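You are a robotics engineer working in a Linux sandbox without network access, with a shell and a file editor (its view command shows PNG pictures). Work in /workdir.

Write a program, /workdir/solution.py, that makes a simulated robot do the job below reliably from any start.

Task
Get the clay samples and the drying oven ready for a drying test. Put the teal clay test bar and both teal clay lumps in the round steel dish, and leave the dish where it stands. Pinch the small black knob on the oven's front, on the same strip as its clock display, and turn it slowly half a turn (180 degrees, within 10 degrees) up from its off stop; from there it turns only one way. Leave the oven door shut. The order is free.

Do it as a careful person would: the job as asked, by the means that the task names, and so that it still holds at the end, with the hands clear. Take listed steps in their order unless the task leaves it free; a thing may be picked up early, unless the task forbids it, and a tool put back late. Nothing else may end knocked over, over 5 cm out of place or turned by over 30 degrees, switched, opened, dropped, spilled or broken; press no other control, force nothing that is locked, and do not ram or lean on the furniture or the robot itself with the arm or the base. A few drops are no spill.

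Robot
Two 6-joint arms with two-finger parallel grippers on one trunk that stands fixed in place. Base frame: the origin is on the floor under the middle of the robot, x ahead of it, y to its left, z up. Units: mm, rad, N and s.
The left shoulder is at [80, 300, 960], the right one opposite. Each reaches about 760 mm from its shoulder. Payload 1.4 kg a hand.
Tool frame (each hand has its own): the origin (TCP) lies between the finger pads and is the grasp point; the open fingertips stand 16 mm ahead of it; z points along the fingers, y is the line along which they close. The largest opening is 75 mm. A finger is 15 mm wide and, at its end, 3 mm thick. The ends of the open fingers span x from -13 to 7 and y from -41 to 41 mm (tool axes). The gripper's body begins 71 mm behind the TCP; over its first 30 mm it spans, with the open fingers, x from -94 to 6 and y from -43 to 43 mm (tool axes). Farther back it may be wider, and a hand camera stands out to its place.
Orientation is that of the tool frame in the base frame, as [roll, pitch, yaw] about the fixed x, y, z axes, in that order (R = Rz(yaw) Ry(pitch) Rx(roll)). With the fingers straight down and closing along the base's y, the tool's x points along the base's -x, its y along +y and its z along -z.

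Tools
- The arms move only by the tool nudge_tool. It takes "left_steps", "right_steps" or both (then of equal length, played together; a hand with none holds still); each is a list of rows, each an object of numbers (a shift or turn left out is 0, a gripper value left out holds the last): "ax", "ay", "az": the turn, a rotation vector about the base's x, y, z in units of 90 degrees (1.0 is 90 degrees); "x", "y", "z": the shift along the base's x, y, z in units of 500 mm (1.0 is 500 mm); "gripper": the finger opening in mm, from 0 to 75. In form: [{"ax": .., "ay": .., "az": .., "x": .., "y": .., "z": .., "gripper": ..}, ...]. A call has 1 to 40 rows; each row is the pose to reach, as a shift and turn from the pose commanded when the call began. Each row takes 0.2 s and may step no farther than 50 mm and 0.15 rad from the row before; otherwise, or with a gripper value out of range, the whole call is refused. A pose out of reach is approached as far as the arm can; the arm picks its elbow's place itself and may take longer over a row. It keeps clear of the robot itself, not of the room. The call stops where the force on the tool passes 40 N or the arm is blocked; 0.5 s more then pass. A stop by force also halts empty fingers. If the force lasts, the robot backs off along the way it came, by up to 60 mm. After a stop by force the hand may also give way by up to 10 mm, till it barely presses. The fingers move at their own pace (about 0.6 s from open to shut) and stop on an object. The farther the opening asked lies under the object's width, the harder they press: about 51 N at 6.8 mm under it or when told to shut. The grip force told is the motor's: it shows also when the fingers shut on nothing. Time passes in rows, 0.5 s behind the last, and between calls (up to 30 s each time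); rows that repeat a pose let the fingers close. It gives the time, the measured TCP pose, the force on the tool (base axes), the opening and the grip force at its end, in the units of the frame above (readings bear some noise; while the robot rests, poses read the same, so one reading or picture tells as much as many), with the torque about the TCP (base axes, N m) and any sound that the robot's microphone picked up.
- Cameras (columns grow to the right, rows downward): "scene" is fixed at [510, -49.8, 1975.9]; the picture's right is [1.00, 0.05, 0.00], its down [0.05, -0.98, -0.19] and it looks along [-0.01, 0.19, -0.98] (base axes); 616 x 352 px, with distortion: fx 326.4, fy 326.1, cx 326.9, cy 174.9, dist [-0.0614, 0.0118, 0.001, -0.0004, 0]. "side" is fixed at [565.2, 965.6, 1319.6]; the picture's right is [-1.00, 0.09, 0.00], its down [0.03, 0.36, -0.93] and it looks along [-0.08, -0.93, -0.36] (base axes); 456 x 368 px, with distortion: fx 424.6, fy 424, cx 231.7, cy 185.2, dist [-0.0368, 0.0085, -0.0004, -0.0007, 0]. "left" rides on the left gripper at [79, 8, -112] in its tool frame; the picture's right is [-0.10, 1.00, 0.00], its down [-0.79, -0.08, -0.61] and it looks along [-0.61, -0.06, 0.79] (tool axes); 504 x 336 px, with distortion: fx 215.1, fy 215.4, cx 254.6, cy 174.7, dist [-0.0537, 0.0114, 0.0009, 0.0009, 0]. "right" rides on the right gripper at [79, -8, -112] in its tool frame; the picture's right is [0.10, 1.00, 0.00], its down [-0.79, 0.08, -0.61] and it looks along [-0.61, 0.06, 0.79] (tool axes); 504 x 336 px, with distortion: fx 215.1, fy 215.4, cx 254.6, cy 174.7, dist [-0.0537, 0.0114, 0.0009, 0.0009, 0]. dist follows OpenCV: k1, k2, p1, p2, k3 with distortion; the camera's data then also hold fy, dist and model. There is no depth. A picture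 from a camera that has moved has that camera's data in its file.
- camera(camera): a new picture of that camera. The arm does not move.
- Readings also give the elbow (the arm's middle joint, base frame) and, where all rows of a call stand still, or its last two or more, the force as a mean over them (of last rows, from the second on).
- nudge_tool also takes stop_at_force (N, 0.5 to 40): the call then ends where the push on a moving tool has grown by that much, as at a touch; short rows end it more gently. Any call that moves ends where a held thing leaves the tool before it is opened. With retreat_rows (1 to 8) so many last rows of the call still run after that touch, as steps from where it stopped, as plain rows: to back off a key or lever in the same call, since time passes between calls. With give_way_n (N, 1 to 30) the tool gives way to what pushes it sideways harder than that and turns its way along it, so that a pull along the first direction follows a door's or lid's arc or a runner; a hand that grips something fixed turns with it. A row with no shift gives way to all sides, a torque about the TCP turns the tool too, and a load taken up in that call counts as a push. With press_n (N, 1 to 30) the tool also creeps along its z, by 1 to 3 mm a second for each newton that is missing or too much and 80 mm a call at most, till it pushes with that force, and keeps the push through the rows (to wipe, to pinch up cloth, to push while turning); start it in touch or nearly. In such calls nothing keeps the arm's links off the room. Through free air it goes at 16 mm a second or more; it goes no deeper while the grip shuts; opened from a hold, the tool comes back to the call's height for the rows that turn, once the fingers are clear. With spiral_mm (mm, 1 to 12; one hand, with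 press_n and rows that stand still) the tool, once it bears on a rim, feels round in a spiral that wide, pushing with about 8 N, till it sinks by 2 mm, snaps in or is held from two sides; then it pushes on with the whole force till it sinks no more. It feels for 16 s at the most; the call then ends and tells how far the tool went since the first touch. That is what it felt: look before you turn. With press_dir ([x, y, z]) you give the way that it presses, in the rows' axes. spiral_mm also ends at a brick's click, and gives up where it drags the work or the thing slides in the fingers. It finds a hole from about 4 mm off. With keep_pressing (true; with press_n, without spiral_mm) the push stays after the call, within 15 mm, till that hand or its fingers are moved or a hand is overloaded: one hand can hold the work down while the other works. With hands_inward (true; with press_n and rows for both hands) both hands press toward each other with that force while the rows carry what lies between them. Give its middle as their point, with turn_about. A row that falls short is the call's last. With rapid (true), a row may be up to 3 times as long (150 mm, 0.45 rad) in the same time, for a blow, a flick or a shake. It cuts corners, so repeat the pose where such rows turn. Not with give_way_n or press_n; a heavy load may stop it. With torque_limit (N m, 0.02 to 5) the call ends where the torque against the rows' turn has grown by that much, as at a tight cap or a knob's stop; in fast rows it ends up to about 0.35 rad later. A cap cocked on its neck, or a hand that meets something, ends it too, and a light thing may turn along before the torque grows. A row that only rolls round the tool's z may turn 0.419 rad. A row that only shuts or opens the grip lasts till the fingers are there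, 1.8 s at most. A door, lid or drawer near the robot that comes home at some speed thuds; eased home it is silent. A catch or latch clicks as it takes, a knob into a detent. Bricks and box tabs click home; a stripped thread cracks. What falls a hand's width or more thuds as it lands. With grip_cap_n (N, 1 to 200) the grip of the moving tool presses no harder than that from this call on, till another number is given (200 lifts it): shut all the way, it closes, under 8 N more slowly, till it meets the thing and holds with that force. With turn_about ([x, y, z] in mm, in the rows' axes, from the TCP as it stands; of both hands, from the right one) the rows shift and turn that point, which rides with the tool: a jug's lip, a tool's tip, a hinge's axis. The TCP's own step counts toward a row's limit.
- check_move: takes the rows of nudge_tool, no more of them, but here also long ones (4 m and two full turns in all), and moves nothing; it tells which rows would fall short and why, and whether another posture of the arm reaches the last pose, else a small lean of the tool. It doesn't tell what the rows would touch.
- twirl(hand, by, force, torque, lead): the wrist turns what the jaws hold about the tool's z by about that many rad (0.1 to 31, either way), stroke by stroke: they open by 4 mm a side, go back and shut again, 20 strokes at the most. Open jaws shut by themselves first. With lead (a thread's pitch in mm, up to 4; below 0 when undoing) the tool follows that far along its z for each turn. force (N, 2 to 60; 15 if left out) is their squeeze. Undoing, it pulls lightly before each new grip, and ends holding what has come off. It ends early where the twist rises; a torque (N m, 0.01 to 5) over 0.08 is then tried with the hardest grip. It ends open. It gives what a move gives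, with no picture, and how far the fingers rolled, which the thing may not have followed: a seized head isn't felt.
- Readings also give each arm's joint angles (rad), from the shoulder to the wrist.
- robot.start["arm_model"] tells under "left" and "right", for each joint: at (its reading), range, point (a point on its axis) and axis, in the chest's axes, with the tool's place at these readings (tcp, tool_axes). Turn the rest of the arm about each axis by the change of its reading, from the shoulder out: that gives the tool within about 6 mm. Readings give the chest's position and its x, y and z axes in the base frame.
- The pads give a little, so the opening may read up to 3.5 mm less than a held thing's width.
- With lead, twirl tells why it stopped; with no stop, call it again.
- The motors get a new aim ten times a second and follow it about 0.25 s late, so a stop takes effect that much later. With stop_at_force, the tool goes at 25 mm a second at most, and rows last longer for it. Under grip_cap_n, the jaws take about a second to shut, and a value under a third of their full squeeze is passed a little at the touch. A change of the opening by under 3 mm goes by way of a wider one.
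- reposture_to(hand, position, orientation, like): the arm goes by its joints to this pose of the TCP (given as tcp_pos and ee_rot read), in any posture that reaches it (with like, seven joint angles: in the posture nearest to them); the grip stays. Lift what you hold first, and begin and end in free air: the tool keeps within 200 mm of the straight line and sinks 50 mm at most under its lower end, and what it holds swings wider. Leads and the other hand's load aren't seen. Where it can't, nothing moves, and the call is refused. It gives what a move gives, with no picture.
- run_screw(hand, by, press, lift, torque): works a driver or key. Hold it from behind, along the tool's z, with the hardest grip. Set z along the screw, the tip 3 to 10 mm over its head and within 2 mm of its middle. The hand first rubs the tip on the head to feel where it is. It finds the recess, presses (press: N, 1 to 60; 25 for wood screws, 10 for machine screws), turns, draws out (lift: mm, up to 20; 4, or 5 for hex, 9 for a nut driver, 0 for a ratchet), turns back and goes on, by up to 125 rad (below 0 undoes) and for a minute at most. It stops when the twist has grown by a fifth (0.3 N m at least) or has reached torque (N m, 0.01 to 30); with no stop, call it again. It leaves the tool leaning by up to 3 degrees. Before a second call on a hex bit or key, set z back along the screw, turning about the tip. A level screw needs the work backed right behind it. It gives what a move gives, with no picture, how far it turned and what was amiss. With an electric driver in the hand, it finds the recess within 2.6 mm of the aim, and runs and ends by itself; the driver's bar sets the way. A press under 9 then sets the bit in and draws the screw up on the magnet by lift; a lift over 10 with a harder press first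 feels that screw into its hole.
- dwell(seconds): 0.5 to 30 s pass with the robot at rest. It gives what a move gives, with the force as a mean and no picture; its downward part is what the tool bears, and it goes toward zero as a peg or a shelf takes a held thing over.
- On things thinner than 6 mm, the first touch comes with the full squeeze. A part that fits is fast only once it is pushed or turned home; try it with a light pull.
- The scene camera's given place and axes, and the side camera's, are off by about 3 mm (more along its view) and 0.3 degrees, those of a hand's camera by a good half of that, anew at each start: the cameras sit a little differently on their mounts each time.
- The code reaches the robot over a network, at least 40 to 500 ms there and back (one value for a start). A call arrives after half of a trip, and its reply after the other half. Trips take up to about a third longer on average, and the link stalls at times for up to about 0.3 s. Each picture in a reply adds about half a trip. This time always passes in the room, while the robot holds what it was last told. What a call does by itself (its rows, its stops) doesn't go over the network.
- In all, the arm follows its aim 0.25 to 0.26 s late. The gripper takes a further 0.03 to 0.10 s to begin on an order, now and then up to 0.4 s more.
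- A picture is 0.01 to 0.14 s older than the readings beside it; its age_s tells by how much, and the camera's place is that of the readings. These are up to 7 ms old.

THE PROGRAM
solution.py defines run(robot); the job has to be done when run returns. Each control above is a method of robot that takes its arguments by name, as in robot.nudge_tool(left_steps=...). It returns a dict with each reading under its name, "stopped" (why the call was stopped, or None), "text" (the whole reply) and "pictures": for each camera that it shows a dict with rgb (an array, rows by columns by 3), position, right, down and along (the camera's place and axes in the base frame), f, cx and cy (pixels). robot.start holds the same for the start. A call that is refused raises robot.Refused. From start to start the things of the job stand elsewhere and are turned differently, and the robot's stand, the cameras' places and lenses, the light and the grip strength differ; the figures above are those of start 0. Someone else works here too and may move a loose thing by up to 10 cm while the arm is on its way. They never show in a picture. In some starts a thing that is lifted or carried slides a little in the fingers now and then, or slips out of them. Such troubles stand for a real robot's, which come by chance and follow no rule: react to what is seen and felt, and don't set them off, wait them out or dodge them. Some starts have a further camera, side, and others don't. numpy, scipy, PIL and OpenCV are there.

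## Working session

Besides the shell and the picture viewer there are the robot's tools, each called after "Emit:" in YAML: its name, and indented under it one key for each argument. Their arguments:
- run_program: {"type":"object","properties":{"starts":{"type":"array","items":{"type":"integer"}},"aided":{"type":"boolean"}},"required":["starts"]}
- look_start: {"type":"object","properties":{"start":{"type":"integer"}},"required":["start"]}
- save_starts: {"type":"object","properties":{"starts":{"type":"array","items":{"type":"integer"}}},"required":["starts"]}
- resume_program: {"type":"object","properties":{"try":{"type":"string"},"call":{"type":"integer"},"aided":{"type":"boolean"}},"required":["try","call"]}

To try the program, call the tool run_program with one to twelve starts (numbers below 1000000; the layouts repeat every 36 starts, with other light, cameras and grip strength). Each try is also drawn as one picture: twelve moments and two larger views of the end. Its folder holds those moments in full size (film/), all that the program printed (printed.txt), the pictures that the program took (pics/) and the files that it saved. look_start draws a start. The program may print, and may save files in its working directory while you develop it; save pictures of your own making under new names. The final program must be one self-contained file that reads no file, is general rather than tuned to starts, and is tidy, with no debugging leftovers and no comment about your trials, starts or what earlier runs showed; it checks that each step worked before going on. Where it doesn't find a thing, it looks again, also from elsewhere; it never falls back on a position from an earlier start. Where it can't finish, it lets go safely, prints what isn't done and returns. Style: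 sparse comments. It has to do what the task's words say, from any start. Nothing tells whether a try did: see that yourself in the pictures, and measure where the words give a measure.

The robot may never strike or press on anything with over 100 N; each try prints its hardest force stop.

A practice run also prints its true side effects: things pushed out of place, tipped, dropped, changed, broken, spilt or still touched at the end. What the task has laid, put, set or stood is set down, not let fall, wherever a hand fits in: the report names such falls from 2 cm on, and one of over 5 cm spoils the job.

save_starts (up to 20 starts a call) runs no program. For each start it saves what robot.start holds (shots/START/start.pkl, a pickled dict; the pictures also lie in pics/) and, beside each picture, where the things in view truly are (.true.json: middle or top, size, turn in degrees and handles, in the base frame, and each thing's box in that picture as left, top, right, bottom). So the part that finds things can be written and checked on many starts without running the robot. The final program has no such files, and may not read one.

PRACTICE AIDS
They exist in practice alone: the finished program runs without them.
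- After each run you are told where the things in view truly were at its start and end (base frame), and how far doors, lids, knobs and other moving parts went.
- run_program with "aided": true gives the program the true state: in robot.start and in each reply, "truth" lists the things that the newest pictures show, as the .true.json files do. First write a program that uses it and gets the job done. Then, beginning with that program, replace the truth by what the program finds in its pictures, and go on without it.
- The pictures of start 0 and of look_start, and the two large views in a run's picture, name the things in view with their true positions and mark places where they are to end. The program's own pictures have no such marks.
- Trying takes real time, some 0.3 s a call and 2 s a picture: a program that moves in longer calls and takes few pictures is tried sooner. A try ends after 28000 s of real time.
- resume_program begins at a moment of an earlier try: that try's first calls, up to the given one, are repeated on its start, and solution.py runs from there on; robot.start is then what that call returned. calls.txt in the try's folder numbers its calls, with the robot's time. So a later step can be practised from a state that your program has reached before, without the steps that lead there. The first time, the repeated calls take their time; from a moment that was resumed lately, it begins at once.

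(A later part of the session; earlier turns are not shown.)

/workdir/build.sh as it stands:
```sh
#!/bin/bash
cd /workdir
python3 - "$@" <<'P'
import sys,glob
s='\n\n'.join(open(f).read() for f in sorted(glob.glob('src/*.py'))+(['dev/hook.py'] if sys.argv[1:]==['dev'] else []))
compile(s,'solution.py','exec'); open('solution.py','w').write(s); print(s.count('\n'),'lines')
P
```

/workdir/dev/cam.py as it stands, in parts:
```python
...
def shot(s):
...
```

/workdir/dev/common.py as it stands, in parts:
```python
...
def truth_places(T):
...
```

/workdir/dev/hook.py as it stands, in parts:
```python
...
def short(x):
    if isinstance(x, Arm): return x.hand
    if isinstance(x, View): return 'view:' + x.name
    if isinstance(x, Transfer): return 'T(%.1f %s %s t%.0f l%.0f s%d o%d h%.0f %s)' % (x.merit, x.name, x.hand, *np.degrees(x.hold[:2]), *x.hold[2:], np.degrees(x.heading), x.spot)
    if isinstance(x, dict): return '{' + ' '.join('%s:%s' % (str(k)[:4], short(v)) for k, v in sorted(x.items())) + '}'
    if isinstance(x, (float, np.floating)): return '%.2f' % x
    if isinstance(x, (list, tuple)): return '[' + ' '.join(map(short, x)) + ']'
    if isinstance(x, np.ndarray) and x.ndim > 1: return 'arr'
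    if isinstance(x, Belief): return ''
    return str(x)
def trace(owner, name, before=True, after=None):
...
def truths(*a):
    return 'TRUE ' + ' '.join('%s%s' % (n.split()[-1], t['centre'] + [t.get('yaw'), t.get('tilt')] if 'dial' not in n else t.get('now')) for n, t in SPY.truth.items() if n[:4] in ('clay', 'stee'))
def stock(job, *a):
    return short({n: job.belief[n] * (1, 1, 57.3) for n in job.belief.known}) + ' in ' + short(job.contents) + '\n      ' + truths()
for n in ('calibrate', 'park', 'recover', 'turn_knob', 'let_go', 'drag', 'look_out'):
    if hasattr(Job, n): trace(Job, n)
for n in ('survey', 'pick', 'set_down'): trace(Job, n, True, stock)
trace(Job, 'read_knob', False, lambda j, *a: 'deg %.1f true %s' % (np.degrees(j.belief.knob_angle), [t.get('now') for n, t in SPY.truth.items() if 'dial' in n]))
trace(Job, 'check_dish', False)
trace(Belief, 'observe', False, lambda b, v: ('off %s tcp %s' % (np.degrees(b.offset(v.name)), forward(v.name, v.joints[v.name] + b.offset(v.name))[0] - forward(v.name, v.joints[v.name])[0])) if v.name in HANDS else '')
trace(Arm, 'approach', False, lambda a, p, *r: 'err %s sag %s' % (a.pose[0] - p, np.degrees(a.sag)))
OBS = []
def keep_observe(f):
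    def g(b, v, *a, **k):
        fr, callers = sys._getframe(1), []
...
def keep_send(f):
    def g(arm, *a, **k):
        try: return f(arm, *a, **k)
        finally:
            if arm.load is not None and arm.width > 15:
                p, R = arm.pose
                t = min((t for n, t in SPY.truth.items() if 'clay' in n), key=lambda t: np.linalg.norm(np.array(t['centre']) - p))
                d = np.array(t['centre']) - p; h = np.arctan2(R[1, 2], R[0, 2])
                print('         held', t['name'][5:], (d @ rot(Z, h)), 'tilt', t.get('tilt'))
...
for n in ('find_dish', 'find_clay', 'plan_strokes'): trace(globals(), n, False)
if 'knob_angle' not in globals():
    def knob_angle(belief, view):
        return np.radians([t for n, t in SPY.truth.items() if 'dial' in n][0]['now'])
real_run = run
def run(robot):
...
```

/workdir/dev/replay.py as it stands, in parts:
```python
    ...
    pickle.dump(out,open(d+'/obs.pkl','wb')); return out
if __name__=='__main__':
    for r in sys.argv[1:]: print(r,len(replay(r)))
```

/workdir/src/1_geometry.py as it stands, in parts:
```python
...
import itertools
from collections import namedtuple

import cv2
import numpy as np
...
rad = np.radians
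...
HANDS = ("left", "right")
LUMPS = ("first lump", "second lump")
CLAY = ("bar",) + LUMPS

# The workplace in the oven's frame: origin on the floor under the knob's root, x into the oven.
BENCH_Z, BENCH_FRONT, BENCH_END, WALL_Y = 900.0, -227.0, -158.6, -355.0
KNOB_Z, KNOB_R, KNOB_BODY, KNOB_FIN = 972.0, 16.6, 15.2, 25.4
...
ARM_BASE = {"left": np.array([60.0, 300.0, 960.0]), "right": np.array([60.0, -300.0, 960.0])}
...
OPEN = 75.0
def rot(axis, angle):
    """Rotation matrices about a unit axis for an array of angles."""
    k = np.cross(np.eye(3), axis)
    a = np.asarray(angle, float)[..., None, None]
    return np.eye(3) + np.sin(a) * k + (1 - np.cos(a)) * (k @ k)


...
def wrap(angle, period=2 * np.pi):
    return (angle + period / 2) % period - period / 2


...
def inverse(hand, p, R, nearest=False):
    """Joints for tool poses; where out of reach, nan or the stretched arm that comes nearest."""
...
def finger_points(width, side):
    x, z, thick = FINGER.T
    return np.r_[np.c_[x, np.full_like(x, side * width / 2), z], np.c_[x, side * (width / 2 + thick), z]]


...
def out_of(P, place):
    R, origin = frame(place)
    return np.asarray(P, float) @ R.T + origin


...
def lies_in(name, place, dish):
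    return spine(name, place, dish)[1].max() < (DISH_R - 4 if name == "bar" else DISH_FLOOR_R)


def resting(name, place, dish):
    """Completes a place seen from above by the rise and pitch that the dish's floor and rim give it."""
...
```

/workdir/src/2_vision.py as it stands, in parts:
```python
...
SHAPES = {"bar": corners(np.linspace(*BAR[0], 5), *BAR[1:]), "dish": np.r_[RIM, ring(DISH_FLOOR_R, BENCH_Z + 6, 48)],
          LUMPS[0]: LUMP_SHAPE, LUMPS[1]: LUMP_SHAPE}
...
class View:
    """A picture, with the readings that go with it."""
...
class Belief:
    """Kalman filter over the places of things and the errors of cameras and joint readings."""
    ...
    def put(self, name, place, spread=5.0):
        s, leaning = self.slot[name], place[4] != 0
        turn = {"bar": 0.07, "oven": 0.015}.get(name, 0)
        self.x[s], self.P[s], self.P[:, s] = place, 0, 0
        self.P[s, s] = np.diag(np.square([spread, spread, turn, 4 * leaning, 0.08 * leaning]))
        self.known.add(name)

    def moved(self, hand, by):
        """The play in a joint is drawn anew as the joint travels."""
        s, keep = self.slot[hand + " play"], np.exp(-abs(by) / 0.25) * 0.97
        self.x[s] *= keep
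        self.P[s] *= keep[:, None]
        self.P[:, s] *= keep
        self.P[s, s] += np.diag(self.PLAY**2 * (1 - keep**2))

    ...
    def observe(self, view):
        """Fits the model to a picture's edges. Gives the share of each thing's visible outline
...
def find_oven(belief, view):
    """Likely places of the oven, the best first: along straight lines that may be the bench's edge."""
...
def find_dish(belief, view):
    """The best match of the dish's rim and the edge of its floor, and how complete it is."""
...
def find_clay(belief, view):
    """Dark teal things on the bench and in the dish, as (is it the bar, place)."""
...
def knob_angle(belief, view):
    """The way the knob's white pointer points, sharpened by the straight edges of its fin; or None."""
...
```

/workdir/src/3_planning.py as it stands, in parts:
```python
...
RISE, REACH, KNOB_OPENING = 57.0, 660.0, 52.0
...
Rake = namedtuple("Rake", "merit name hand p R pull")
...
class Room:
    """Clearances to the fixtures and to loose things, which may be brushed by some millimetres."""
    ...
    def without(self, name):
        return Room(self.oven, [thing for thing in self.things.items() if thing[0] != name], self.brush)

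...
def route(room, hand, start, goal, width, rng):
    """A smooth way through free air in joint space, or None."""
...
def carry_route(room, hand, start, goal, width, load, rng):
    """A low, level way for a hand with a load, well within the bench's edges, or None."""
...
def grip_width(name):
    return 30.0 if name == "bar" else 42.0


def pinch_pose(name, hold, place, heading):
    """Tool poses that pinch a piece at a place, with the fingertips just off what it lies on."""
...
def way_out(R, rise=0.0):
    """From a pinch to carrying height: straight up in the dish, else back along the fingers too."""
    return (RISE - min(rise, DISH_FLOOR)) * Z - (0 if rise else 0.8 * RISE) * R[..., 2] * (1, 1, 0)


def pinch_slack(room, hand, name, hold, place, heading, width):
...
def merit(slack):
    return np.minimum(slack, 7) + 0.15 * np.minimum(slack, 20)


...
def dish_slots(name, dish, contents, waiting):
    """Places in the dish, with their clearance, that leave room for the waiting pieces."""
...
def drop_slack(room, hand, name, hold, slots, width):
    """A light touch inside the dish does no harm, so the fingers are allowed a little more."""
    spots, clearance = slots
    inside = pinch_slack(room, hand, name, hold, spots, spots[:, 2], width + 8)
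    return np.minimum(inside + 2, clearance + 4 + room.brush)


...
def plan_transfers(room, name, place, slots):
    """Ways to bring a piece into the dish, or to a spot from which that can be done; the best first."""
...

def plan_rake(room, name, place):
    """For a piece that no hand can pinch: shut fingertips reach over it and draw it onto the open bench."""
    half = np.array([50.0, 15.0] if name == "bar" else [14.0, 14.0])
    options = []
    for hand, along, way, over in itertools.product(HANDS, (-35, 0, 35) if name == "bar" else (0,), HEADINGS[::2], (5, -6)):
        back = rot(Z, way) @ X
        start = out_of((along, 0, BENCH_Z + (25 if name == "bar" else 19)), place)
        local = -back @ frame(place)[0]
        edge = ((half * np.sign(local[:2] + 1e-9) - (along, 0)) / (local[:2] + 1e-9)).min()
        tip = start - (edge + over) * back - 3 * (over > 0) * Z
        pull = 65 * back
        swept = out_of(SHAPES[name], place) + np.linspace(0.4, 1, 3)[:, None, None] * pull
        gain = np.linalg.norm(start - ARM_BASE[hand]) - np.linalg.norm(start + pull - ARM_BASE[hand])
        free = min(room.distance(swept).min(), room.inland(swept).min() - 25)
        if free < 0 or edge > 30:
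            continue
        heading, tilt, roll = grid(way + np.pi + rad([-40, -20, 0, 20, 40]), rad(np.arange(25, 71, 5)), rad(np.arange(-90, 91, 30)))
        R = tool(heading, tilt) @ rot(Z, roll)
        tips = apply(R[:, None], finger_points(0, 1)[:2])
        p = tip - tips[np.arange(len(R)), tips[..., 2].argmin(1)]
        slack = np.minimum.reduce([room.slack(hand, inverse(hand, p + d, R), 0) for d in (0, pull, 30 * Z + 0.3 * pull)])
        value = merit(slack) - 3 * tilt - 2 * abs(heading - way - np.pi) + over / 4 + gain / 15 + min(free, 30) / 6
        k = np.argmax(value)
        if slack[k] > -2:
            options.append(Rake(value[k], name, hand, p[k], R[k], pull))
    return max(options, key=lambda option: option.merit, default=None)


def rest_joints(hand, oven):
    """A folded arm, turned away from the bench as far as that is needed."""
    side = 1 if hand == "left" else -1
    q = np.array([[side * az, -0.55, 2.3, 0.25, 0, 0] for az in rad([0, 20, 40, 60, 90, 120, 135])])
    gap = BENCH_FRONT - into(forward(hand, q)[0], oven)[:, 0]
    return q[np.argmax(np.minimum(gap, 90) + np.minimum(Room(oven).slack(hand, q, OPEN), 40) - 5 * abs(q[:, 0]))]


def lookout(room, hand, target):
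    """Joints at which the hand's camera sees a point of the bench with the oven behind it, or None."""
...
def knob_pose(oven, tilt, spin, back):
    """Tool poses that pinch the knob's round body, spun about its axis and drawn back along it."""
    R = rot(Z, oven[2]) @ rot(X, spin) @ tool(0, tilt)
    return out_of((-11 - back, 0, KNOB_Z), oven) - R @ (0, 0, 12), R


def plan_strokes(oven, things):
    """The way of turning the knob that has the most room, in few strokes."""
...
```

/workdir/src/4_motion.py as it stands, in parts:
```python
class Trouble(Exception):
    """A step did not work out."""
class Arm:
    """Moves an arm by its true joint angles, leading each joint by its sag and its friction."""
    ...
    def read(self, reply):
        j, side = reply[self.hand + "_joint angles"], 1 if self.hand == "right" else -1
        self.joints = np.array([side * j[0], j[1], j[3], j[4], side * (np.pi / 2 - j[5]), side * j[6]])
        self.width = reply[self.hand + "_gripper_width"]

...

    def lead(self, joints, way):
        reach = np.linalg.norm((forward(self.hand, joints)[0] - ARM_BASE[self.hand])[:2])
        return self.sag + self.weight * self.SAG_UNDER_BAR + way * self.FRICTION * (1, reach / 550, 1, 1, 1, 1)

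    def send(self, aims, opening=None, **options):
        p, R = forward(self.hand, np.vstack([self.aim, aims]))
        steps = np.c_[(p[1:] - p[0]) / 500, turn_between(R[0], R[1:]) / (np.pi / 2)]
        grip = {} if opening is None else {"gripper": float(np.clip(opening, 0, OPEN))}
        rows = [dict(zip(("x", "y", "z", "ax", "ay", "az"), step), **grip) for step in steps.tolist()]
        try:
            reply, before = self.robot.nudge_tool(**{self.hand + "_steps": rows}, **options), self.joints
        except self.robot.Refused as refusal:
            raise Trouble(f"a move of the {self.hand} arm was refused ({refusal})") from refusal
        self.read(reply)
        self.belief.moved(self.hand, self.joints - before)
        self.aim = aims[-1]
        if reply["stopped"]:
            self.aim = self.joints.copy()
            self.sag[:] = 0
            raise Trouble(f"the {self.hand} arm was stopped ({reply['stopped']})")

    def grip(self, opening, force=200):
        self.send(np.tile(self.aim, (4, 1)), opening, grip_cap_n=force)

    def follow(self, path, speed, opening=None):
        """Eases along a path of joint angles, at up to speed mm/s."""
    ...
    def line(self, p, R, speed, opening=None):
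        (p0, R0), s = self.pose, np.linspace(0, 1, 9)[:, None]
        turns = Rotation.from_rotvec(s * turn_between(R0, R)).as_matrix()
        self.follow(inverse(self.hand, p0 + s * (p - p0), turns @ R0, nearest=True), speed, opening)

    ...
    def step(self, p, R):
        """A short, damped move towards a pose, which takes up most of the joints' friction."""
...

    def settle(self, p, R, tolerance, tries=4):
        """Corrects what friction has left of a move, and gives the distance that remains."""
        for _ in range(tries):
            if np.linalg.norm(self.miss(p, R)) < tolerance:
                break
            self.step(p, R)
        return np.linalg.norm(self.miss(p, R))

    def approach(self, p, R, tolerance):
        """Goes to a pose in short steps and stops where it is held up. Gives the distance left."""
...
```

```bash
cd /workdir && cat > src/5_job.py <<'E'
class Job:
    def __init__(self, robot):
        self.robot, self.belief = robot, Belief()
        self.arms = {hand: Arm(robot, self.belief, hand) for hand in HANDS}
        self.rng = np.random.default_rng(1)
        self.setbacks = 0
        self.doubted = []

    def persist(self, step, rounds):
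        """Repeats a step until it says that its work is done, or keeps failing."""
        self.setbacks = 0
        for _ in range(rounds):
            try:
                if step():
                    return True
                self.setbacks = 0
            except (Trouble, ValueError, self.robot.Refused) as trouble:
                print(f"Setback: {trouble}.")
                self.setbacks += 1
                if self.setbacks > 7:
                    break
        return False

    # Looking

    @property
    def clay(self):
        return {name: self.belief[name] for name in CLAY if name in self.belief.known}

    @property
    def contents(self):
        return {name: place for name, place in self.clay.items() if lies_in(name, place, self.belief["dish"])}

    def room(self, brush=0.0):
        return Room(self.belief["oven"], {name: self.belief[name] for name in self.belief.known - {"oven"}}, brush)

    def view(self, camera):
        picture = self.robot.camera(camera=camera)["pictures"][camera]
        joints, widths, loads = ({hand: getattr(arm, key) for hand, arm in self.arms.items()} for key in ("joints", "width", "load"))
        return View(camera, picture, joints, widths, loads)

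    def look(self, arm, needed="oven"):
        """Refines the belief with the hand's camera. If the needed thing or the dish is not where it
        should be, that calls for a new survey, unless one has already found it in that place again."""
        view = self.view(arm.hand)
        share = {"dish": 1.0, needed: 0.0, **self.belief.observe(view)}
        for name in (needed, "dish"):
            place = self.belief[name][:2]
            if share[name] < (0.5 if name == needed else 0.3) and all(np.linalg.norm(place - p) > 12 for p in self.doubted):
                self.doubted.append(place)
                raise Trouble(f"the {name} is not seen where it was")
        return view

    def look_out(self, arm, target):
        """A picture of a point on the bench from the hand's camera, if the arm gets there."""
        q = lookout(self.room(), arm.hand, target)
        if q is None:
            return None
        self.travel(arm, q, OPEN)
        view = self.view(arm.hand)
        return view if self.belief.observe(view) else None

    def find_workplace(self):
        for camera in ("scene", "scene") + HANDS:
            view = self.view(camera)
            score, place = find_oven(self.belief, view)[0]
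            self.belief.put("oven", place, 8)
            if self.belief.observe(view) and score > 45:
                return True
            for arm in self.arms.values():
                arm.follow(np.linspace(arm.q, arm.q * (1, 0, 0, 0, 0, 0) + FOLDED, 12), 200)
        raise Trouble("the oven was not found")

    def calibrate(self, arm):
        """Learns the arm's joint errors from views of the oven's front."""
        targets = out_of([(-70, y, 0) for y in (0, 160, 300, 420)], self.belief["oven"])
        good = 0
        for target in sorted(targets, key=lambda t: np.linalg.norm(t[:2] - ARM_BASE[arm.hand][:2])):
            good += self.look_out(arm, target) is not None
            if good == 2:
                break
        if not good:
            raise Trouble(f"the {arm.hand} hand's camera does not make out the oven")
        arm.calibrated = True

    def take_stock(self, view):
        """Adds what a picture shows to what is known of the dish and the clay."""
        belief, earlier = self.belief, set(self.belief.known)
        if "dish" not in earlier:
            score, place = find_dish(belief, view)
            if score < 0.38:
                return
            belief.put("dish", place)
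        for is_bar, place in find_clay(belief, view):
            free = [name for name in (("bar",) if is_bar else LUMPS) if name not in belief.known]
            if free and all(np.linalg.norm(place[:2] - other[:2]) > 22 for other in self.clay.values()):
                belief.put(free[0], resting(free[0], place, belief["dish"]), 8)
        share = belief.observe(view)
        for name in belief.known - earlier:
            belief.put(name, belief[name], 4)
            if name != "dish" and share.get(name, 1) < 0.3:
                belief.known.discard(name)

    def recall(self, contents):
        """Pieces in the dish may hide one another; those known to have been there still are."""
        for kind in (("bar",), LUMPS):
            seen = [place[:2] for name, place in self.contents.items() if name in kind]
            earlier = [place + self.belief["dish"] for name, place in contents.items() if name in kind]
            earlier.sort(key=lambda place: min([np.linalg.norm(place[:2] - other) for other in seen], default=0))
            for name, place in zip([name for name in kind if name not in self.clay], earlier[len(seen):]):
                self.belief.put(name, place)

    def survey(self):
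        """Finds the dish and the clay anew: from above, and with the hands if something is missing."""
        self.park()
        contents = {name: place - self.belief["dish"] for name, place in self.contents.items()}
        self.belief.known = {"oven"}
        self.take_stock(self.view("scene"))
        targets = [(-110, y, 0) for y in (80, 240, 400, 560, -70, 720)] + [(60, 480, 0)]
        for target in out_of(targets, self.belief["oven"]):
            if "dish" in self.belief.known:
                self.recall(contents)
            if len(self.clay) == len(CLAY):
                break
            arm = min(self.arms.values(), key=lambda a: np.linalg.norm(target[:2] - ARM_BASE[a.hand][:2]))
            view = self.look_out(self.use(arm.hand), target + self.setbacks * self.rng.normal(0, 12, 3))
            if view is not None:
                self.take_stock(view)

    # Moving

    def travel(self, arm, q, opening):
        path = route(self.room(), arm.hand, arm.q, q, opening, self.rng)
        if path is None:
            raise Trouble(f"the {arm.hand} arm has no free way")
        arm.follow(path, 200, opening)

    def park(self, hands=HANDS):
        for hand in hands:
            arm, rest = self.arms[hand], rest_joints(hand, self.belief["oven"])
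            if abs(arm.q - rest).max() > 0.15:
                self.travel(arm, rest, arm.width)

    def use(self, hand):
        self.park(set(HANDS) - {hand})
        if not self.arms[hand].calibrated:
            self.calibrate(self.arms[hand])
        return self.arms[hand]

    def carry(self, arm, p, R):
        path = carry_route(self.room(), arm.hand, arm.pose, (p, R), arm.width, arm.load, self.rng)
        if path is None:
            raise Trouble(f"the {arm.hand} arm has no free way with its load")
        arm.follow(path, 130)

    def rise(self, arm):
        """Lifts the fingers or their load to carrying height, as straight up as there is room for."""
        p, R = arm.pose
        climb = RISE - arm.clearance()
        if climb > 4:
            slants = np.array([0, 0.25, 0.5, 0.8])
            ways = climb * (Z - np.outer(slants, R[:, 2] * (1, 1, 0)))
            slack = self.room().slack(arm.hand, inverse(arm.hand, p + np.array([0.3 * ways, 0.6 * ways, ways]), R), arm.width)
            arm.line(p + ways[np.argmax(np.minimum(slack, 8).sum(0) - 3 * slants)], R, 70)

    # The clay

    def slots(self, name):
        waiting = [other for other in CLAY if other != name and other not in self.contents]
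        return dish_slots(name, self.belief["dish"], self.contents, waiting)

    def target(self, plan, width, load):
        """The place for a held piece, the tool's pose there, and the way up to carrying height."""
        spot = plan.spot
        if spot is None:
            slots = self.slots(plan.name)
            slack = drop_slack(self.room().without(plan.name), plan.hand, plan.name, plan.hold, slots, width)
            value = merit(slack) - 0.3 * abs(wrap(slots[0][:, 2] - plan.heading))
            spot = slots[0][np.argmax(value + 0.3 * self.setbacks * self.rng.normal(size=len(value)))]
        p, R = pinch_pose(plan.name, plan.hold, spot, spot[2])
        p[2] += max(BENCH_Z + spot[3] - (p + load @ R.T)[:, 2].min(), 0)
        return spot, p, R, way_out(R, spot[3])

    def grasp(self, plan):
        place = self.belief[plan.name]
        heading = plan.heading + (wrap(place[2] - plan.heading, np.pi) if plan.name == "bar" else 0)
        p, R = pinch_pose(plan.name, plan.hold, place, heading)
        return p, R, way_out(R, place[3])

    def outline(self, name, p, R):
        """A piece in the tool's frame, once the fingers have centred it."""
        points = (out_of(SHAPES[name], self.belief[name]) - p) @ R
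        return points - points.mean(0) * Y

    def feasible(self, plan):
        room, width = self.room().without(plan.name), grip_width(plan.name)
        p, R, way = self.grasp(plan)
        load = self.outline(plan.name, p, R)
        _, end, end_R, end_way = self.target(plan, width, load)
        return carry_route(room, plan.hand, (p + way, R), (end + end_way, end_R), width, load, self.rng) is not None

    def next_transfer(self, names, brush):
        """The best transfer, the bar's if possible; after setbacks the choice is varied."""
        options = []
        for name in names:
            plans = plan_transfers(self.room(brush).without(name), name, self.belief[name], self.slots(name))
            plans = [plan._replace(merit=plan.merit + self.setbacks * self.rng.normal()) for plan in plans]
            plan = next(filter(self.feasible, sorted(plans, key=lambda plan: -plan.merit)[:6]), None)
            if plan:
                options.append((plan.merit + 30 * (name == "bar" and self.setbacks < 4), plan))
        return max(options, key=lambda option: option[0])[1] if options else None

    def pick(self, arm, plan):
        name, bar = plan.name, plan.name == "bar"
        p, R, way = self.grasp(plan)
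        self.travel(arm, inverse(arm.hand, p + way, R), plan.hold.opening)
        for _ in range(3):
            self.belief.loosen([name], 5)
            self.look(arm, name)
            before, (p, R, way) = p, self.grasp(plan)
            arm.settle(p + way, R, 3, 2)
            if np.linalg.norm(p - before) < 6:
                break
        arm.line(p + 0.55 * way, R, 60)
        if arm.approach(p, R, 2.0) > 10:
            raise Trouble(f"the fingers do not get round the {name}")
        if not bar:
            arm.press(p - 5 * Z, R)
        arm.grip(0, 200 if bar else 28)
        width, (p, R) = arm.width, arm.pose
        if width < 18:
            raise Trouble(f"the fingers missed the {name}")
        arm.load, arm.weight = self.outline(name, p, R), 1.0 if bar else 0.35
        self.belief.known.discard(name)
        arm.line(p + 15 * Z, R, 50)
        if arm.width < width - 4:
            raise Trouble(f"the {name} slides in the fingers")
        self.rise(arm)

    def set_down(self, arm, plan):
        """Sets the held piece down in its new place, or else takes it back to above its old one."""
        origin = arm.pose
        try:
            for _ in range(3):
                spot, p, R, way = self.target(plan, arm.width + 2, arm.load)
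                self.carry(arm, p + way, R)
                dish = self.belief["dish"]
                self.belief.loosen(["dish", *self.contents], 10)
                self.look(arm, "dish" if plan.spot is None else "oven")
                shift = (self.belief["dish"] - dish) * (plan.spot is None)
                if np.linalg.norm(shift) > 8:
                    continue
                spot, p = spot + shift, p + shift[:3]
                arm.settle(p + way, R, 2.5)
                arm.approach(p, R, 2.5)
                if arm.pose[0][2] < p[2] + 14:
                    arm.load = None
                    self.belief.put(plan.name, spot)
                    return
                self.rise(arm)
            raise Trouble(f"the {plan.name} cannot be set down")
        except Trouble:
            if arm.load is not None:
                self.carry(arm, *origin)
            raise

    def let_go(self, arm):
        """Lowers what the hand still holds until it rests, then opens and rises."""
        if arm.load is not None:
            p, R = arm.pose
            with suppress(Trouble):
                arm.approach(p - arm.clearance() * Z, R, 3)
        arm.load, arm.weight = None, 0.0
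        arm.grip(arm.width + 10)
        self.rise(arm)

    def rake(self, arm, plan):
        self.travel(arm, inverse(arm.hand, plan.p + 30 * Z + 0.3 * plan.pull, plan.R), 0)
        before = self.belief[plan.name]
        self.belief.loosen([plan.name], 5)
        self.look(arm, plan.name)
        p = plan.p + (self.belief[plan.name] - before)[:3] * (1, 1, 0)
        arm.settle(p + 16 * Z, plan.R, 3)
        arm.approach(p, plan.R, 2)
        arm.press(p - 8 * Z, plan.R)
        arm.line(p + plan.pull - 8 * Z, plan.R, 35)

    def move_clay(self):
        """Takes stock and makes one move; True once all the clay is seen in the dish."""
        self.survey()
        loose = [name for name in self.clay if name not in self.contents]
        if len(self.contents) == len(CLAY):
            return True
        if not loose:
            raise Trouble("the dish or some of the clay was not found")
        plan = self.next_transfer(loose, 0)
        if plan is None and self.setbacks % 2 == 0:
            rakes = [plan_rake(self.room().without(name), name, self.belief[name]) for name in loose]
            plan = max(filter(None, rakes), key=lambda rake: rake.merit, default=None)
        plan = plan or self.next_transfer(loose, 8)
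        if plan is None:
            raise Trouble(f"the {loose[0]} cannot be reached")
        arm = self.use(plan.hand)
        try:
            if isinstance(plan, Rake):
                self.rake(arm, plan)
            else:
                self.pick(arm, plan)
                self.set_down(arm, plan)
        finally:
            self.let_go(arm)
        return False

    # The knob

    def spin(self, arm):
        closing = rot(Z, -self.belief["oven"][2]) @ arm.pose[1][:, 1]
        return np.arctan2(closing[2], closing[1])

    def read_knob(self, arm):
        """The knob's angle as seen, if that can be so after what the hand has turned."""
        angle = knob_angle(self.belief, self.look(arm))
        if angle is not None and abs(angle - self.belief.knob_angle) < rad(75):
            self.belief.knob_angle = angle
        return self.belief.knob_angle

    def stroke(self, arm, pose, first, size):
        """Pinches the knob with the hand spun to a first angle, turns it, lets go and draws back."""
        arm.follow(inverse(arm.hand, *pose(np.linspace(self.spin(arm), first, 12), 35)), 150)
        arm.settle(*pose(first, 35), 3, 1)
        self.look(arm)
        arm.settle(*pose(first, 26), 2.5)
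        try:
            if arm.approach(*pose(first, 0), 2.5) < 6:
                arm.grip(0)
                if abs(arm.width - 2 * KNOB_R) < 6:
                    before = self.spin(arm)
                    try:
                        arm.follow(inverse(arm.hand, *pose(before + np.linspace(0, size, 14), 0)), 75)
                    finally:
                        self.belief.knob_angle += self.spin(arm) - before
        finally:
            arm.grip(KNOB_OPENING)
            arm.line(*pose(self.spin(arm), 35), 60)

    def turn_knob(self):
        if self.setbacks:
            self.survey()
        plan = plan_strokes(self.belief["oven"], self.room().things)
        arm = self.use(plan.hand)

        def pose(spin, back):
            return knob_pose(self.belief["oven"], plan.tilt, spin, plan.back + back)

        self.travel(arm, inverse(arm.hand, *pose(plan.spin, 35)), KNOB_OPENING)
        for attempt in range(9):
            rest = np.pi - self.read_knob(arm)
            if abs(rest) < rad(4 if attempt < 7 else 6):
                return True
            size = rest / np.ceil(abs(rest) / plan.size)
            self.stroke(arm, pose, plan.spin + (plan.size - size) / 2, size)
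        raise Trouble("the knob does not come to half a turn")


def run(robot):
    job = Job(robot)
    if not job.persist(job.find_workplace, 2):
        print("Not done: the clay is not in the dish and the knob is not turned, as the oven was not found.")
        return
    job.persist(job.move_clay, 24)
    if not job.persist(job.turn_knob, 5):
        print(f"Not done: the knob stands at about {np.degrees(job.belief.knob_angle):.0f} degrees instead of 180.")
    if not job.persist(job.move_clay, 10):
        print("Not done: not seen in the dish are the", ", the ".join(n for n in CLAY if n not in job.contents) + ".")
    job.persist(lambda: job.park() is None, 3)
E
python3 - <<'E'
import re
def sub(f,a,b):
    s=open(f).read(); assert s.count(a)==1,(f,a,s.count(a)); open(f,'w').write(s.replace(a,b))
sub('src/1_geometry.py','from collections import namedtuple\n','from collections import namedtuple\nfrom contextlib import suppress\n')
sub('src/1_geometry.py','TRUNK = ','FOLDED = np.array([0, -0.55, 2.3, 0.25, 0, 0])\nTRUNK = ')
sub('src/3_planning.py','''    q = np.array([[side * az, -0.55, 2.3, 0.25, 0, 0] for az in rad([0, 20, 40, 60, 90, 120, 135])])''','''    q = FOLDED + np.outer(side * rad([0, 20, 40, 60, 90, 120, 135]), np.eye(6)[0])''')
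sub('src/2_vision.py','''    def moved(self, hand, by):''','''    def loosen(self, names, spread):
        """Allows for things having been shifted together."""
        for axis in (0, 1):
            i = [self.slot[name].start + axis for name in names]
            self.P[np.ix_(i, i)] += spread**2

    def moved(self, hand, by):''')
sub('src/4_motion.py','''        if reply["stopped"]:
            self.aim = self.joints.copy()
            self.sag[:] = 0
            raise Trouble(f"the {self.hand} arm was stopped ({reply['stopped']})")
''','''        if reply["stopped"]:
            self.aim, self.sag = self.joints.copy(), np.zeros(6)
        if self.load is not None and (self.width < 15 or "left the tool" in str(reply["stopped"])):
            self.load, self.weight = None, 0.0
            raise Trouble(f"the {self.hand} hand has lost its load")
        if reply["stopped"]:
            raise Trouble(f"the {self.hand} arm was stopped ({reply['stopped']})")
''')
sub('src/4_motion.py','''    def lead(self, joints, way):''','''    def clearance(self):
        """The height of the load, or else of the fingertips, over the bench."""
        p, R = self.pose
        points = np.r_[finger_points(self.width, 1), finger_points(self.width, -1)] if self.load is None else self.load
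        return p[2] + (points @ R[2]).min() - BENCH_Z

    def lead(self, joints, way):''')
sub('src/4_motion.py','''    def settle(self, p, R, tolerance, tries=4):''','''    def press(self, p, R):
        """Leans lightly towards a pose that lies beyond a surface."""
        for _ in range(2):
            self.step(p, R)

    def settle(self, p, R, tolerance, tries=4):''')
E
cat > dev/t_plan.py <<'E'
from common import *
import time
class Fake:
    Refused=type('R',(Exception,),{})
def mkjob(s):
    d,T=shot(s); W=truth_places(T); f=Fake(); f.start=d; j=Job(f)
    for n,p in W.items(): j.belief.put(n,p)
    return j
def simulate(j):
    b=j.belief; oven=b['oven']; out=[]
    for it in range(9):
        loose=[n for n in j.clay if n not in j.contents]
        if not loose: break
        pl=j.next_transfer(loose,0); tag=''
        if pl is None:
            pl=max(filter(None,[plan_rake(j.room().without(n),n,b[n]) for n in loose]),key=lambda r:r.merit,default=None)
            if pl:
                out.append('RAKE %s %s m%.0f pull%s'%(pl.name,pl.hand,pl.merit,pl.pull.round())); p=b[pl.name]; p[:2]+=.8*pl.pull[:2]; b.put(pl.name,p); continue
            pl=j.next_transfer(loose,8); tag='BRUSH'
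        if not pl: out.append('STUCK '+str(list(loose))); break
        n=pl.name; r=j.room().without(n); p,R,way=j.grasp(pl); w=grip_width(n)
        if route(j.room(),pl.hand,rest_joints(pl.hand,oven),inverse(pl.hand,p+way,R),pl.hold.opening,j.rng) is None: out.append('NOROUTE')
        spot,*_=j.target(pl,w,j.outline(n,p,R))
        ps=pinch_slack(r,pl.hand,n,pl.hold,b[n],np.array([pl.heading]),pl.hold.opening)[0]
        sl=drop_slack(r,pl.hand,n,pl.hold,j.slots(n),w).max() if pl.spot is None else 99
        out.append(tag+'%s%s %s t%d l%d s%d o%d [%.0f %.0f]'%(n[0],'' if pl.spot is None else '>',pl.hand[0],*np.degrees(pl.hold[:2]).round(),*pl.hold[2:],ps,sl))
        b.put(n,spot)
    return out
if __name__=='__main__':
  for s in (list(map(int,sys.argv[1:])) or range(36)):
    j=mkjob(s); t=time.time(); out=simulate(j)
    k=plan_strokes(j.belief['oven'],j.room().things)
    print(s,' | '.join(out),'|| K %.0f %s t%.0f b%d s%.0f+%.0f'%(k.merit,k.hand[0],np.degrees(k.tilt),k.back,np.degrees(k.spin),np.degrees(k.size)),'%.0fs'%(time.time()-t),flush=True)
E
cd dev; export OMP_NUM_THREADS=1 OPENBLAS_NUM_THREADS=1; (python3 t_plan.py $(seq 0 17) > p1.txt 2>&1 &  python3 t_plan.py $(seq 18 35) > p2.txt 2>&1; wait); cat p1.txt p2.txt
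```

```text
0 b l t45 l0 s0 o56 [11 8] | s l t51 l0 s-2 o70 [10 -1] | f l t51 l0 s-2 o70 [10 -1] || K 16 r t68 b0 s-35+65 4s
1 b l t51 l0 s0 o56 [9 9] | s l t51 l0 s-2 o70 [10 -0] | f l t51 l0 s-2 o70 [8 -8] || K 16 r t68 b0 s-35+65 5s
2 b l t45 l19 s-15 o56 [7 8] | f l t30 l0 s-2 o70 [10 5] | s l t30 l0 s-2 o70 [10 -0] || K 3 l t55 b2 s-55+40 10s
3 b r t51 l0 s0 o56 [11 9] | f l t51 l9 s-2 o70 [10 -0] | s> l t38 l0 s-2 o70 [8 99] | s r t45 l0 s-2 o70 [10 2] || K 14 r t65 b0 s-40+50 6s
4 b r t38 l0 s0 o56 [11 10] | f> l t38 l0 s-2 o70 [10 99] | f r t38 l0 s-2 o70 [10 3] | s> l t45 l0 s-2 o70 [10 99] | s r t30 l0 s-2 o70 [10 0] || K 12 r t58 b2 s-70+65 12s
5 b r t55 l10 s0 o56 [10 10] | f r t55 l0 s-2 o70 [10 1] | s l t55 l0 s-2 o70 [10 -5] || K 16 r t68 b0 s-35+65 5s
6 b r t51 l-10 s-37 o56 [10 3] | f l t51 l0 s-2 o70 [10 2] | s l t51 l0 s-2 o70 [10 -1] || K 16 r t65 b0 s-35+65 7s
7 b> l t45 l0 s-15 o56 [11 99] | b r t38 l0 s0 o56 [11 10] | f l t55 l0 s-2 o70 [10 1] | s> l t30 l0 s-2 o70 [10 99] | s r t51 l0 s-2 o70 [10 1] || K 16 r t68 b0 s-30+65 11s
8 b> l t45 l0 s0 o56 [11 99] | b r t38 l0 s0 o56 [11 10] | f> l t38 l0 s-2 o70 [10 99] | f r t45 l0 s-2 o70 [10 3] | s> l t45 l0 s-2 o70 [10 99] | s r t38 l0 s-2 o70 [10 -0] || K 9 r t58 b0 s-50+50 10s
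9 b r t45 l0 s0 o56 [11 10] | f r t51 l-9 s-2 o70 [12 8] | s> l t38 l0 s-2 o70 [10 99] | s r t38 l0 s-2 o70 [10 1] || K 16 r t68 b0 s-35+65 10s
10 b r t45 l0 s0 o56 [11 10] | f l t55 l0 s-2 o70 [10 -1] | s l t45 l0 s-2 o70 [10 -1] || K 16 r t68 b0 s-35+65 5s
11 b> l t38 l0 s0 o56 [11 99] | b r t45 l0 s0 o56 [11 10] | f> l t30 l0 s-2 o70 [10 99] | f r t30 l0 s-2 o70 [10 6] | s> l t38 l0 s-2 o70 [10 99] | s r t38 l0 s-2 o70 [10 -0] || K 16 r t68 b0 s-35+65 15s
12 b r t45 l0 s0 o56 [11 10] | f r t51 l0 s-2 o70 [8 2] | s> l t45 l0 s-2 o70 [10 99] | s r t30 l0 s-2 o70 [10 2] || K 11 r t58 b2 s-55+50 6s
13 b r t51 l10 s0 o56 [10 10] | f r t45 l0 s-2 o70 [10 3] | s> l t45 l0 s-2 o70 [10 99] | s r t45 l0 s-2 o70 [10 -0] || K 10 r t58 b2 s-45+40 10s
14 b r t38 l0 s0 o56 [11 10] | f r t45 l0 s-2 o70 [10 3] | s r t55 l-9 s-2 o70 [1 1] || K 7 r t58 b2 s-45+40 4s
15 b l t51 l0 s0 o56 [11 9] | f l t51 l0 s-2 o70 [10 0] | s l t55 l0 s-2 o70 [10 -1] || K 16 r t68 b0 s-35+65 5s
16 b r t45 l0 s0 o56 [11 9] | s r t38 l0 s-2 o70 [10 2] | f r t55 l-9 s-2 o70 [1 -0] || K 8 r t65 b2 s-35+65 5s
17 b r t55 l-19 s0 o56 [6 9] | s l t55 l0 s-2 o70 [10 1] | f> l t45 l0 s-2 o70 [10 99] | f r t51 l0 s-2 o70 [10 0] || K 16 r t68 b0 s-35+65 5s
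18 b> l t51 l-10 s-37 o56 [10 99] | b r t51 l0 s0 o56 [11 9] | f> l t38 l0 s-2 o70 [10 99] | f r t51 l0 s-2 o70 [10 1] | s> l t38 l0 s-2 o70 [10 99] | s r t51 l0 s-2 o70 [10 -0] || K 16 r t68 b0 s-35+65 8s
19 b r t55 l0 s-15 o56 [11 7] | s l t55 l0 s-2 o70 [10 -0] | f> l t38 l0 s-2 o70 [10 99] | f r t55 l0 s-2 o70 [10 -1] || K 16 r t68 b0 s-30+65 8s
20 b r t45 l10 s0 o56 [10 10] | f r t30 l0 s-2 o70 [10 5] | s r t45 l0 s-2 o70 [10 -0] || K 12 r t58 b2 s-70+65 7s
21 b r t45 l0 s0 o56 [11 10] | f r t51 l0 s-2 o70 [10 1] | s> l t45 l0 s-2 o70 [10 99] | s r t38 l0 s-2 o70 [10 -0] || K 16 r t68 b0 s-30+65 8s
22 b r t51 l0 s0 o56 [11 9] | s> l t38 l0 s-2 o70 [10 99] | s r t51 l0 s-2 o70 [10 1] | f> l t45 l0 s-2 o70 [10 99] | f r t55 l0 s-2 o70 [10 0] || K 16 r t68 b0 s-30+65 8s
23 b l t51 l10 s0 o56 [7 7] | f l t51 l0 s-2 o70 [10 0] | s> l t38 l0 s-2 o70 [10 99] | s r t45 l0 s-2 o70 [10 3] || K 16 r t68 b0 s-35+65 5s
24 b r t51 l0 s-15 o56 [9 8] | f r t55 l0 s-2 o70 [10 0] | s> l t38 l0 s-2 o70 [10 99] | s r t51 l0 s-2 o70 [10 -2] || K 7 r t63 b2 s-35+65 5s
25 b r t45 l0 s0 o56 [11 10] | s> l t30 l0 s-2 o70 [10 99] | s r t51 l0 s-2 o70 [10 1] | f> l t38 l0 s-2 o70 [10 99] | f r t38 l0 s-2 o70 [10 -0] || K 9 r t60 b0 s-40+40 9s
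26 b r t38 l0 s0 o56 [11 10] | f r t45 l0 s-2 o70 [10 3] | s> l t45 l0 s-2 o70 [10 99] | s r t45 l0 s-2 o70 [10 -0] || K 10 r t60 b0 s-45+40 8s
27 b r t38 l-19 s0 o56 [9 10] | f r t45 l0 s-2 o70 [10 3] | s> l t30 l0 s-2 o70 [10 99] | s r t38 l0 s-2 o70 [10 -0] || K 9 r t60 b0 s-45+40 6s
28 b r t45 l0 s-15 o56 [11 8] | f r t38 l-9 s-2 o70 [10 6] | s> l t38 l0 s-2 o70 [10 99] | s r t38 l0 s-2 o70 [10 -0] || K 6 r t63 b2 s-35+65 9s
29 b r t55 l10 s0 o56 [10 10] | f r t51 l0 s-2 o70 [10 1] | s l t55 l0 s-2 o70 [10 -2] || K 16 r t68 b0 s-35+65 5s
30 f> l t45 l0 s-2 o70 [10 99] | f r t55 l0 s-2 o70 [10 5] | s> l t38 l0 s-2 o70 [10 99] | s r t51 l0 s-2 o70 [10 5] | RAKE bar left m16 pull[-56.  32.   0.] | RAKE bar left m18 pull[-65.  -0.   0.] | RAKE bar left m17 pull[-32.  56.   0.] | RAKE bar left m14 pull[ 0. 65.  0.] | RAKE bar left m14 pull[ 0. 65.  0.] || K 9 r t63 b2 s-55+65 16s
31 b r t45 l0 s0 o56 [11 10] | f r t45 l0 s-2 o70 [10 3] | s r t51 l0 s-2 o70 [10 -1] || K 10 r t58 b2 s-45+40 8s
32 b> l t51 l-10 s-15 o56 [9 99] | b r t38 l0 s0 o56 [11 10] | f> l t38 l0 s-2 o70 [10 99] | f r t38 l0 s-2 o70 [10 3] | s> l t38 l0 s-2 o70 [10 99] | s r t45 l0 s-2 o70 [10 -0] || K 10 r t60 b0 s-50+50 12s
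33 b r t38 l0 s0 o56 [11 10] | f> l t30 l0 s-2 o70 [10 99] | f r t45 l0 s-2 o70 [10 3] | s> l t51 l0 s-2 o70 [7 99] | s r t38 l0 s-2 o70 [10 -0] || K 14 r t60 b0 s-80+65 6s
34 b l t51 l0 s0 o56 [8 9] | s l t55 l0 s-2 o70 [10 0] | f l t45 l0 s-2 o70 [10 -7] || K 16 r t68 b0 s-35+65 4s
35 b r t45 l0 s0 o56 [11 10] | f> l t38 l0 s-2 o70 [10 99] | f r t38 l0 s-2 o70 [10 7] | s l t51 l0 s-2 o70 [8 -1] || K 10 r t58 b2 s-45+40 5s
```

```bash
cd /workdir && cat > dev/sub.py <<'E'
def sub(f,a,b):
    f='/workdir/'+f; s=open(f).read(); assert s.count(a)==1,(f,a,s.count(a)); open(f,'w').write(s.replace(a,b))
def between(f,a,b,new):
    f='/workdir/'+f; s=open(f).read(); assert s.count(a)==1,(f,a,s.count(a)); i=s.index(a); j=s.index(b,i); open(f,'w').write(s[:i]+new+s[j:])
E
python3 - <<'E'
import sys; sys.path.insert(0,'dev')
from sub import *
between('src/5_job.py','    def next_transfer(self, names, brush):','    def pick(self','''    def transfers(self, name, brush):
        return plan_transfers(self.room(brush).without(name), name, self.belief[name], self.slots(name))

    def next_move(self, loose):
        """The bar before the lumps; with room to spare, else brushing past things, else by raking.
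        After setbacks the choice is varied."""
        def ranked(plans, variety):
            return sorted(plans, key=lambda plan: variety * self.rng.normal() - plan.merit)

        groups = [[name for name in loose if name in kind] for kind in KINDS]
        for names in groups if self.setbacks < 4 else groups[::-1]:
            for brush in (0, 8):
                plans = ranked([plan for name in names for plan in self.transfers(name, brush)], self.setbacks)
                for plan in filter(self.feasible, plans[:8]):
                    return plan
            rakes = [plan for name in names for plan in plan_rakes(self.room().without(name), name, self.belief[name])]
            if rakes:
                return ranked(rakes, self.rakes + self.setbacks)[0]
        raise Trouble(f"the {loose[0]} cannot be reached")

''')
between('src/5_job.py','        plan = self.next_transfer(loose, 0)','        arm = self.use(plan.hand)\n        try','        plan = self.next_move(loose)\n')
sub('src/5_job.py','        self.setbacks = 0\n        self.doubted = []','        self.setbacks = self.rakes = 0\n        self.doubted = []')
sub('src/5_job.py','        arm.settle(p + 16 * Z, plan.R, 3)','        self.rakes += 1\n        arm.settle(p + 16 * Z, plan.R, 3)')
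sub('src/5_job.py','for kind in (("bar",), LUMPS):','for kind in KINDS:')
sub('src/5_job.py','p[2] + 14:','p[2] + 14 + 6 * self.setbacks:')
sub('src/1_geometry.py','CLAY = ("bar",) + LUMPS\n','KINDS = (("bar",), LUMPS)\nCLAY = ("bar",) + LUMPS\n')
sub('src/3_planning.py','def plan_rake(','def plan_rakes(')
sub('src/3_planning.py','    return max(options, key=lambda option: option.merit, default=None)','    return options')
between('dev/t_plan.py','        pl=j.next_transfer(loose,0)','        n=pl.name','''        tag=''
        try: pl=j.next_move(loose)
        except Trouble: out.append('STUCK '+str(list(loose))); break
        if isinstance(pl,Rake):
            out.append('RAKE %s %s m%.0f pull%s'%(pl.name,pl.hand,pl.merit,pl.pull.round())); p=b[pl.name]; p[:2]+=.8*pl.pull[:2]; b.put(pl.name,p); continue
''')
between('dev/hook.py','def stock(job','trace(Belief','''def stock(job, *a):
    return short({n: job.belief[n] * (1, 1, 57.3, 1, 57.3) for n in job.belief.known}) + ' in ' + short(list(job.contents)) + '\\n      ' + truths()
for n in ('calibrate', 'turn_knob', 'let_go', 'look_out', 'rake'): trace(Job, n)
for n in ('survey', 'pick', 'set_down'): trace(Job, n, True, stock)
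trace(Job, 'read_knob', False, lambda j, *a: 'deg %.1f true %s' % (np.degrees(j.belief.knob_angle), [t.get('now') for n, t in SPY.truth.items() if 'dial' in n]))
_recall = Job.recall
def recall(j, c):
    k = set(j.clay); _recall(j, c)
    if set(j.clay) != k: print('   RECALLED', set(j.clay) - k)
Job.recall = recall
''')
between('dev/hook.py',"if 'knob_angle' not in globals()",'real_run = run','')
sub('dev/hook.py',"            if arm.load is not None and arm.width > 15:","            if arm.load is not None and arm.width > 15 and SPY.truth:")
sub('dev/hook.py',"    if isinstance(x, dict): return","    if isinstance(x, Rake): return 'Rake(%.1f %s %s %s z%s pull%s)' % (x.merit, x.name, x.hand, x.p, x.R[:, 2] * 10, x.pull)\n    if isinstance(x, dict): return")
E
cd dev; python3 t_plan.py 30 0 2 7; cd ..; ./build.sh dev
```

```text
30 RAKE bar left m10 pull[-32.  56.   0.] | RAKE bar left m13 pull[-65.  -0.   0.] | RAKE bar left m14 pull[-65.  -0.   0.] | b> l t51 l19 s0 o56 [10 99] | b r t55 l0 s0 o56 [11 8] | f> l t45 l0 s-2 o70 [10 99] | f r t51 l0 s-2 o70 [10 0] | s> l t38 l0 s-2 o70 [10 99] | s r t55 l0 s-2 o70 [10 -2] || K 9 r t63 b2 s-55+65 17s
0 b l t45 l0 s0 o56 [11 8] | s l t51 l0 s-2 o70 [10 -1] | f l t51 l0 s-2 o70 [10 -1] || K 16 r t68 b0 s-35+65 5s
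2 b l t45 l19 s-15 o56 [7 8] | f l t30 l0 s-2 o70 [10 5] | s l t30 l0 s-2 o70 [10 -0] || K 3 l t55 b2 s-55+40 6s
7 b> l t45 l0 s-15 o56 [11 99] | b r t38 l0 s0 o56 [11 10] | f l t55 l0 s-2 o70 [10 1] | s> l t30 l0 s-2 o70 [10 99] | s r t51 l0 s-2 o70 [10 1] || K 16 r t68 b0 s-30+65 8s
1579 lines
```

Emit:
run_program:
  starts: [30,2,14,28]
  aided: true

```text
start 30: the program ran to its end; ended at 716 s after 404 calls; force stops 0; side effects: none; picture: runs/014_start30/film.png
truly, at the start (base frame, mm): clay test bar middle [735.0, 87.0, 912.0], turned 87.0 degrees; steel parts dish middle [689.0, -224.0, 921.0], turned -168.0 degrees; clay lump middle [661.0, 87.0, 909.0], turned -123.0 degrees; clay lump middle [675.0, 246.0, 910.0], turned 148.0 degrees; drying oven heat dial middle [754.0, -240.0, 972.0], turned to 0.0 degrees (shut 0.0, open 270.0)
truly, at the end (base frame, mm): clay test bar middle [695.0, -225.0, 926.0], turned 163.0 degrees; steel parts dish middle [689.0, -224.0, 921.0], turned -167.0 degrees; clay lump middle [672.0, -259.0, 923.0], turned -118.0 degrees; clay lump middle [651.0, -212.0, 949.0], turned 113.0 degrees; drying oven heat dial middle [754.0, -240.0, 972.0], turned to 180.0 degrees (shut 0.0, open 270.0)
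truly, parts that move: drying oven heat dial turns from 0 (shut) to 270 (open) degrees: 0 at the start, 0 to 180 on the way, 180 at the end; bench scale tare button slides from 0 (shut) to 2 (open) mm: -0 at the start, -0 to -0 on the way, -0 at the end; drying oven door turns from 0 (shut) to 110 (open) degrees: 0 at the start, 0 to 0 on the way, 0 at the end

start 2: the program ran to its end; ended at 307 s after 153 calls; force stops 0; side effects: none; picture: runs/014_start2/film.png
truly, at the start (base frame, mm): clay test bar middle [448.0, 515.0, 912.0], turned -22.0 degrees; steel parts dish middle [586.0, 268.0, 921.0], turned -29.0 degrees; clay lump middle [253.0, 601.0, 909.0], turned -22.0 degrees; clay lump middle [321.0, 626.0, 910.0], turned 31.0 degrees; drying oven heat dial middle [667.0, 328.0, 972.0], turned to 0.0 degrees (shut 0.0, open 270.0); bench scale tare button middle [252.0, 846.0, 964.0], slid to -0.0 (shut 0.0, open 2.0)
truly, at the end (base frame, mm): clay test bar middle [593.0, 283.0, 926.0], turned -13.0 degrees; steel parts dish middle [589.0, 265.0, 921.0], turned -28.0 degrees; clay lump middle [571.0, 244.0, 923.0], turned -32.0 degrees; clay lump middle [618.0, 237.0, 924.0], turned 46.0 degrees; drying oven heat dial middle [667.0, 328.0, 972.0], turned to 179.9 degrees (shut 0.0, open 270.0); bench scale tare button middle [252.0, 846.0, 964.0], slid to -0.0 (shut 0.0, open 2.0)
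truly, parts that move: drying oven heat dial turns from 0 (shut) to 270 (open) degrees: 0 at the start, 0 to 179.9 on the way, 179.9 at the end; bench scale tare button slides from 0 (shut) to 2 (open) mm: -0 at the start, -0 to -0 on the way, -0 at the end; drying oven door turns from 0 (shut) to 110 (open) degrees: 0 at the start, 0 to 0 on the way, -0 at the end

start 14: the program ran to its end; ended at 300 s after 199 calls; force stops 0; side effects: none; picture: runs/014_start14/film.png
truly, at the start (base frame, mm): clay test bar middle [514.0, -104.0, 912.0], turned 66.0 degrees; steel parts dish middle [635.0, -315.0, 921.0], turned -162.0 degrees; clay lump middle [612.0, -54.0, 909.0], turned 123.0 degrees; clay lump middle [681.0, 8.0, 910.0], turned -97.0 degrees; drying oven heat dial middle [704.0, -340.0, 972.0], turned to 0.0 degrees (shut 0.0, open 270.0)
truly, at the end (base frame, mm): clay test bar middle [632.0, -298.0, 926.0], turned 12.0 degrees; steel parts dish middle [636.0, -318.0, 921.0], turned -163.0 degrees; clay lump middle [660.0, -352.0, 923.0], turned 61.0 degrees; clay lump middle [622.0, -353.0, 924.0], turned -101.0 degrees; drying oven heat dial middle [704.0, -340.0, 972.0], turned to 180.3 degrees (shut 0.0, open 270.0); drying oven door middle [721.0, -183.0, 1255.0], turned to 0.0 degrees (shut 0.0, open 110.0); bench scale tare button middle [776.0, 320.0, 964.0], slid to -0.0 (shut 0.0, open 2.0)
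truly, parts that move: drying oven heat dial turns from 0 (shut) to 270 (open) degrees: 0 at the start, 0 to 181.4 on the way, 180.3 at the end; drying oven door turns from 0 (shut) to 110 (open) degrees: 0 at the start, 0 to 0 on the way, 0 at the end; bench scale tare button slides from 0 (shut) to 2 (open) mm: -0 at the start, -0 to -0 on the way, -0 at the end

start 28: the program ran to its end; ended at 377 s after 211 calls; force stops 0; side effects: none; picture: runs/014_start28/film.png
truly, at the start (base frame, mm): clay test bar middle [661.0, -125.0, 912.0], turned -6.0 degrees; steel parts dish middle [614.0, -279.0, 921.0], turned 142.0 degrees; clay lump middle [531.0, -84.0, 909.0], turned 64.0 degrees; clay lump middle [625.0, 138.0, 910.0], turned 122.0 degrees; drying oven heat dial middle [704.0, -340.0, 972.0], turned to 0.0 degrees (shut 0.0, open 270.0); bench scale tare button middle [776.0, 320.0, 964.0], slid to -0.0 (shut 0.0, open 2.0)
truly, at the end (base frame, mm): clay test bar middle [614.0, -296.0, 926.0], turned 0.0 degrees; steel parts dish middle [614.0, -279.0, 921.0], turned 142.0 degrees; clay lump middle [634.0, -248.0, 923.0], turned -9.0 degrees; clay lump middle [593.0, -254.0, 924.0], turned 40.0 degrees; drying oven heat dial middle [704.0, -340.0, 972.0], turned to 180.6 degrees (shut 0.0, open 270.0); drying oven door middle [721.0, -183.0, 1255.0], turned to 0.0 degrees (shut 0.0, open 110.0); bench scale tare button middle [776.0, 320.0, 964.0], slid to -0.0 (shut 0.0, open 2.0)
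truly, parts that move: drying oven heat dial turns from 0 (shut) to 270 (open) degrees: 0 at the start, 0 to 180.6 on the way, 180.6 at the end; bench scale tare button slides from 0 (shut) to 2 (open) mm: -0 at the start, -0 to -0 on the way, -0 at the end; drying oven door turns from 0 (shut) to 110 (open) degrees: 0 at the start, 0 to 0 on the way, 0 at the end
```

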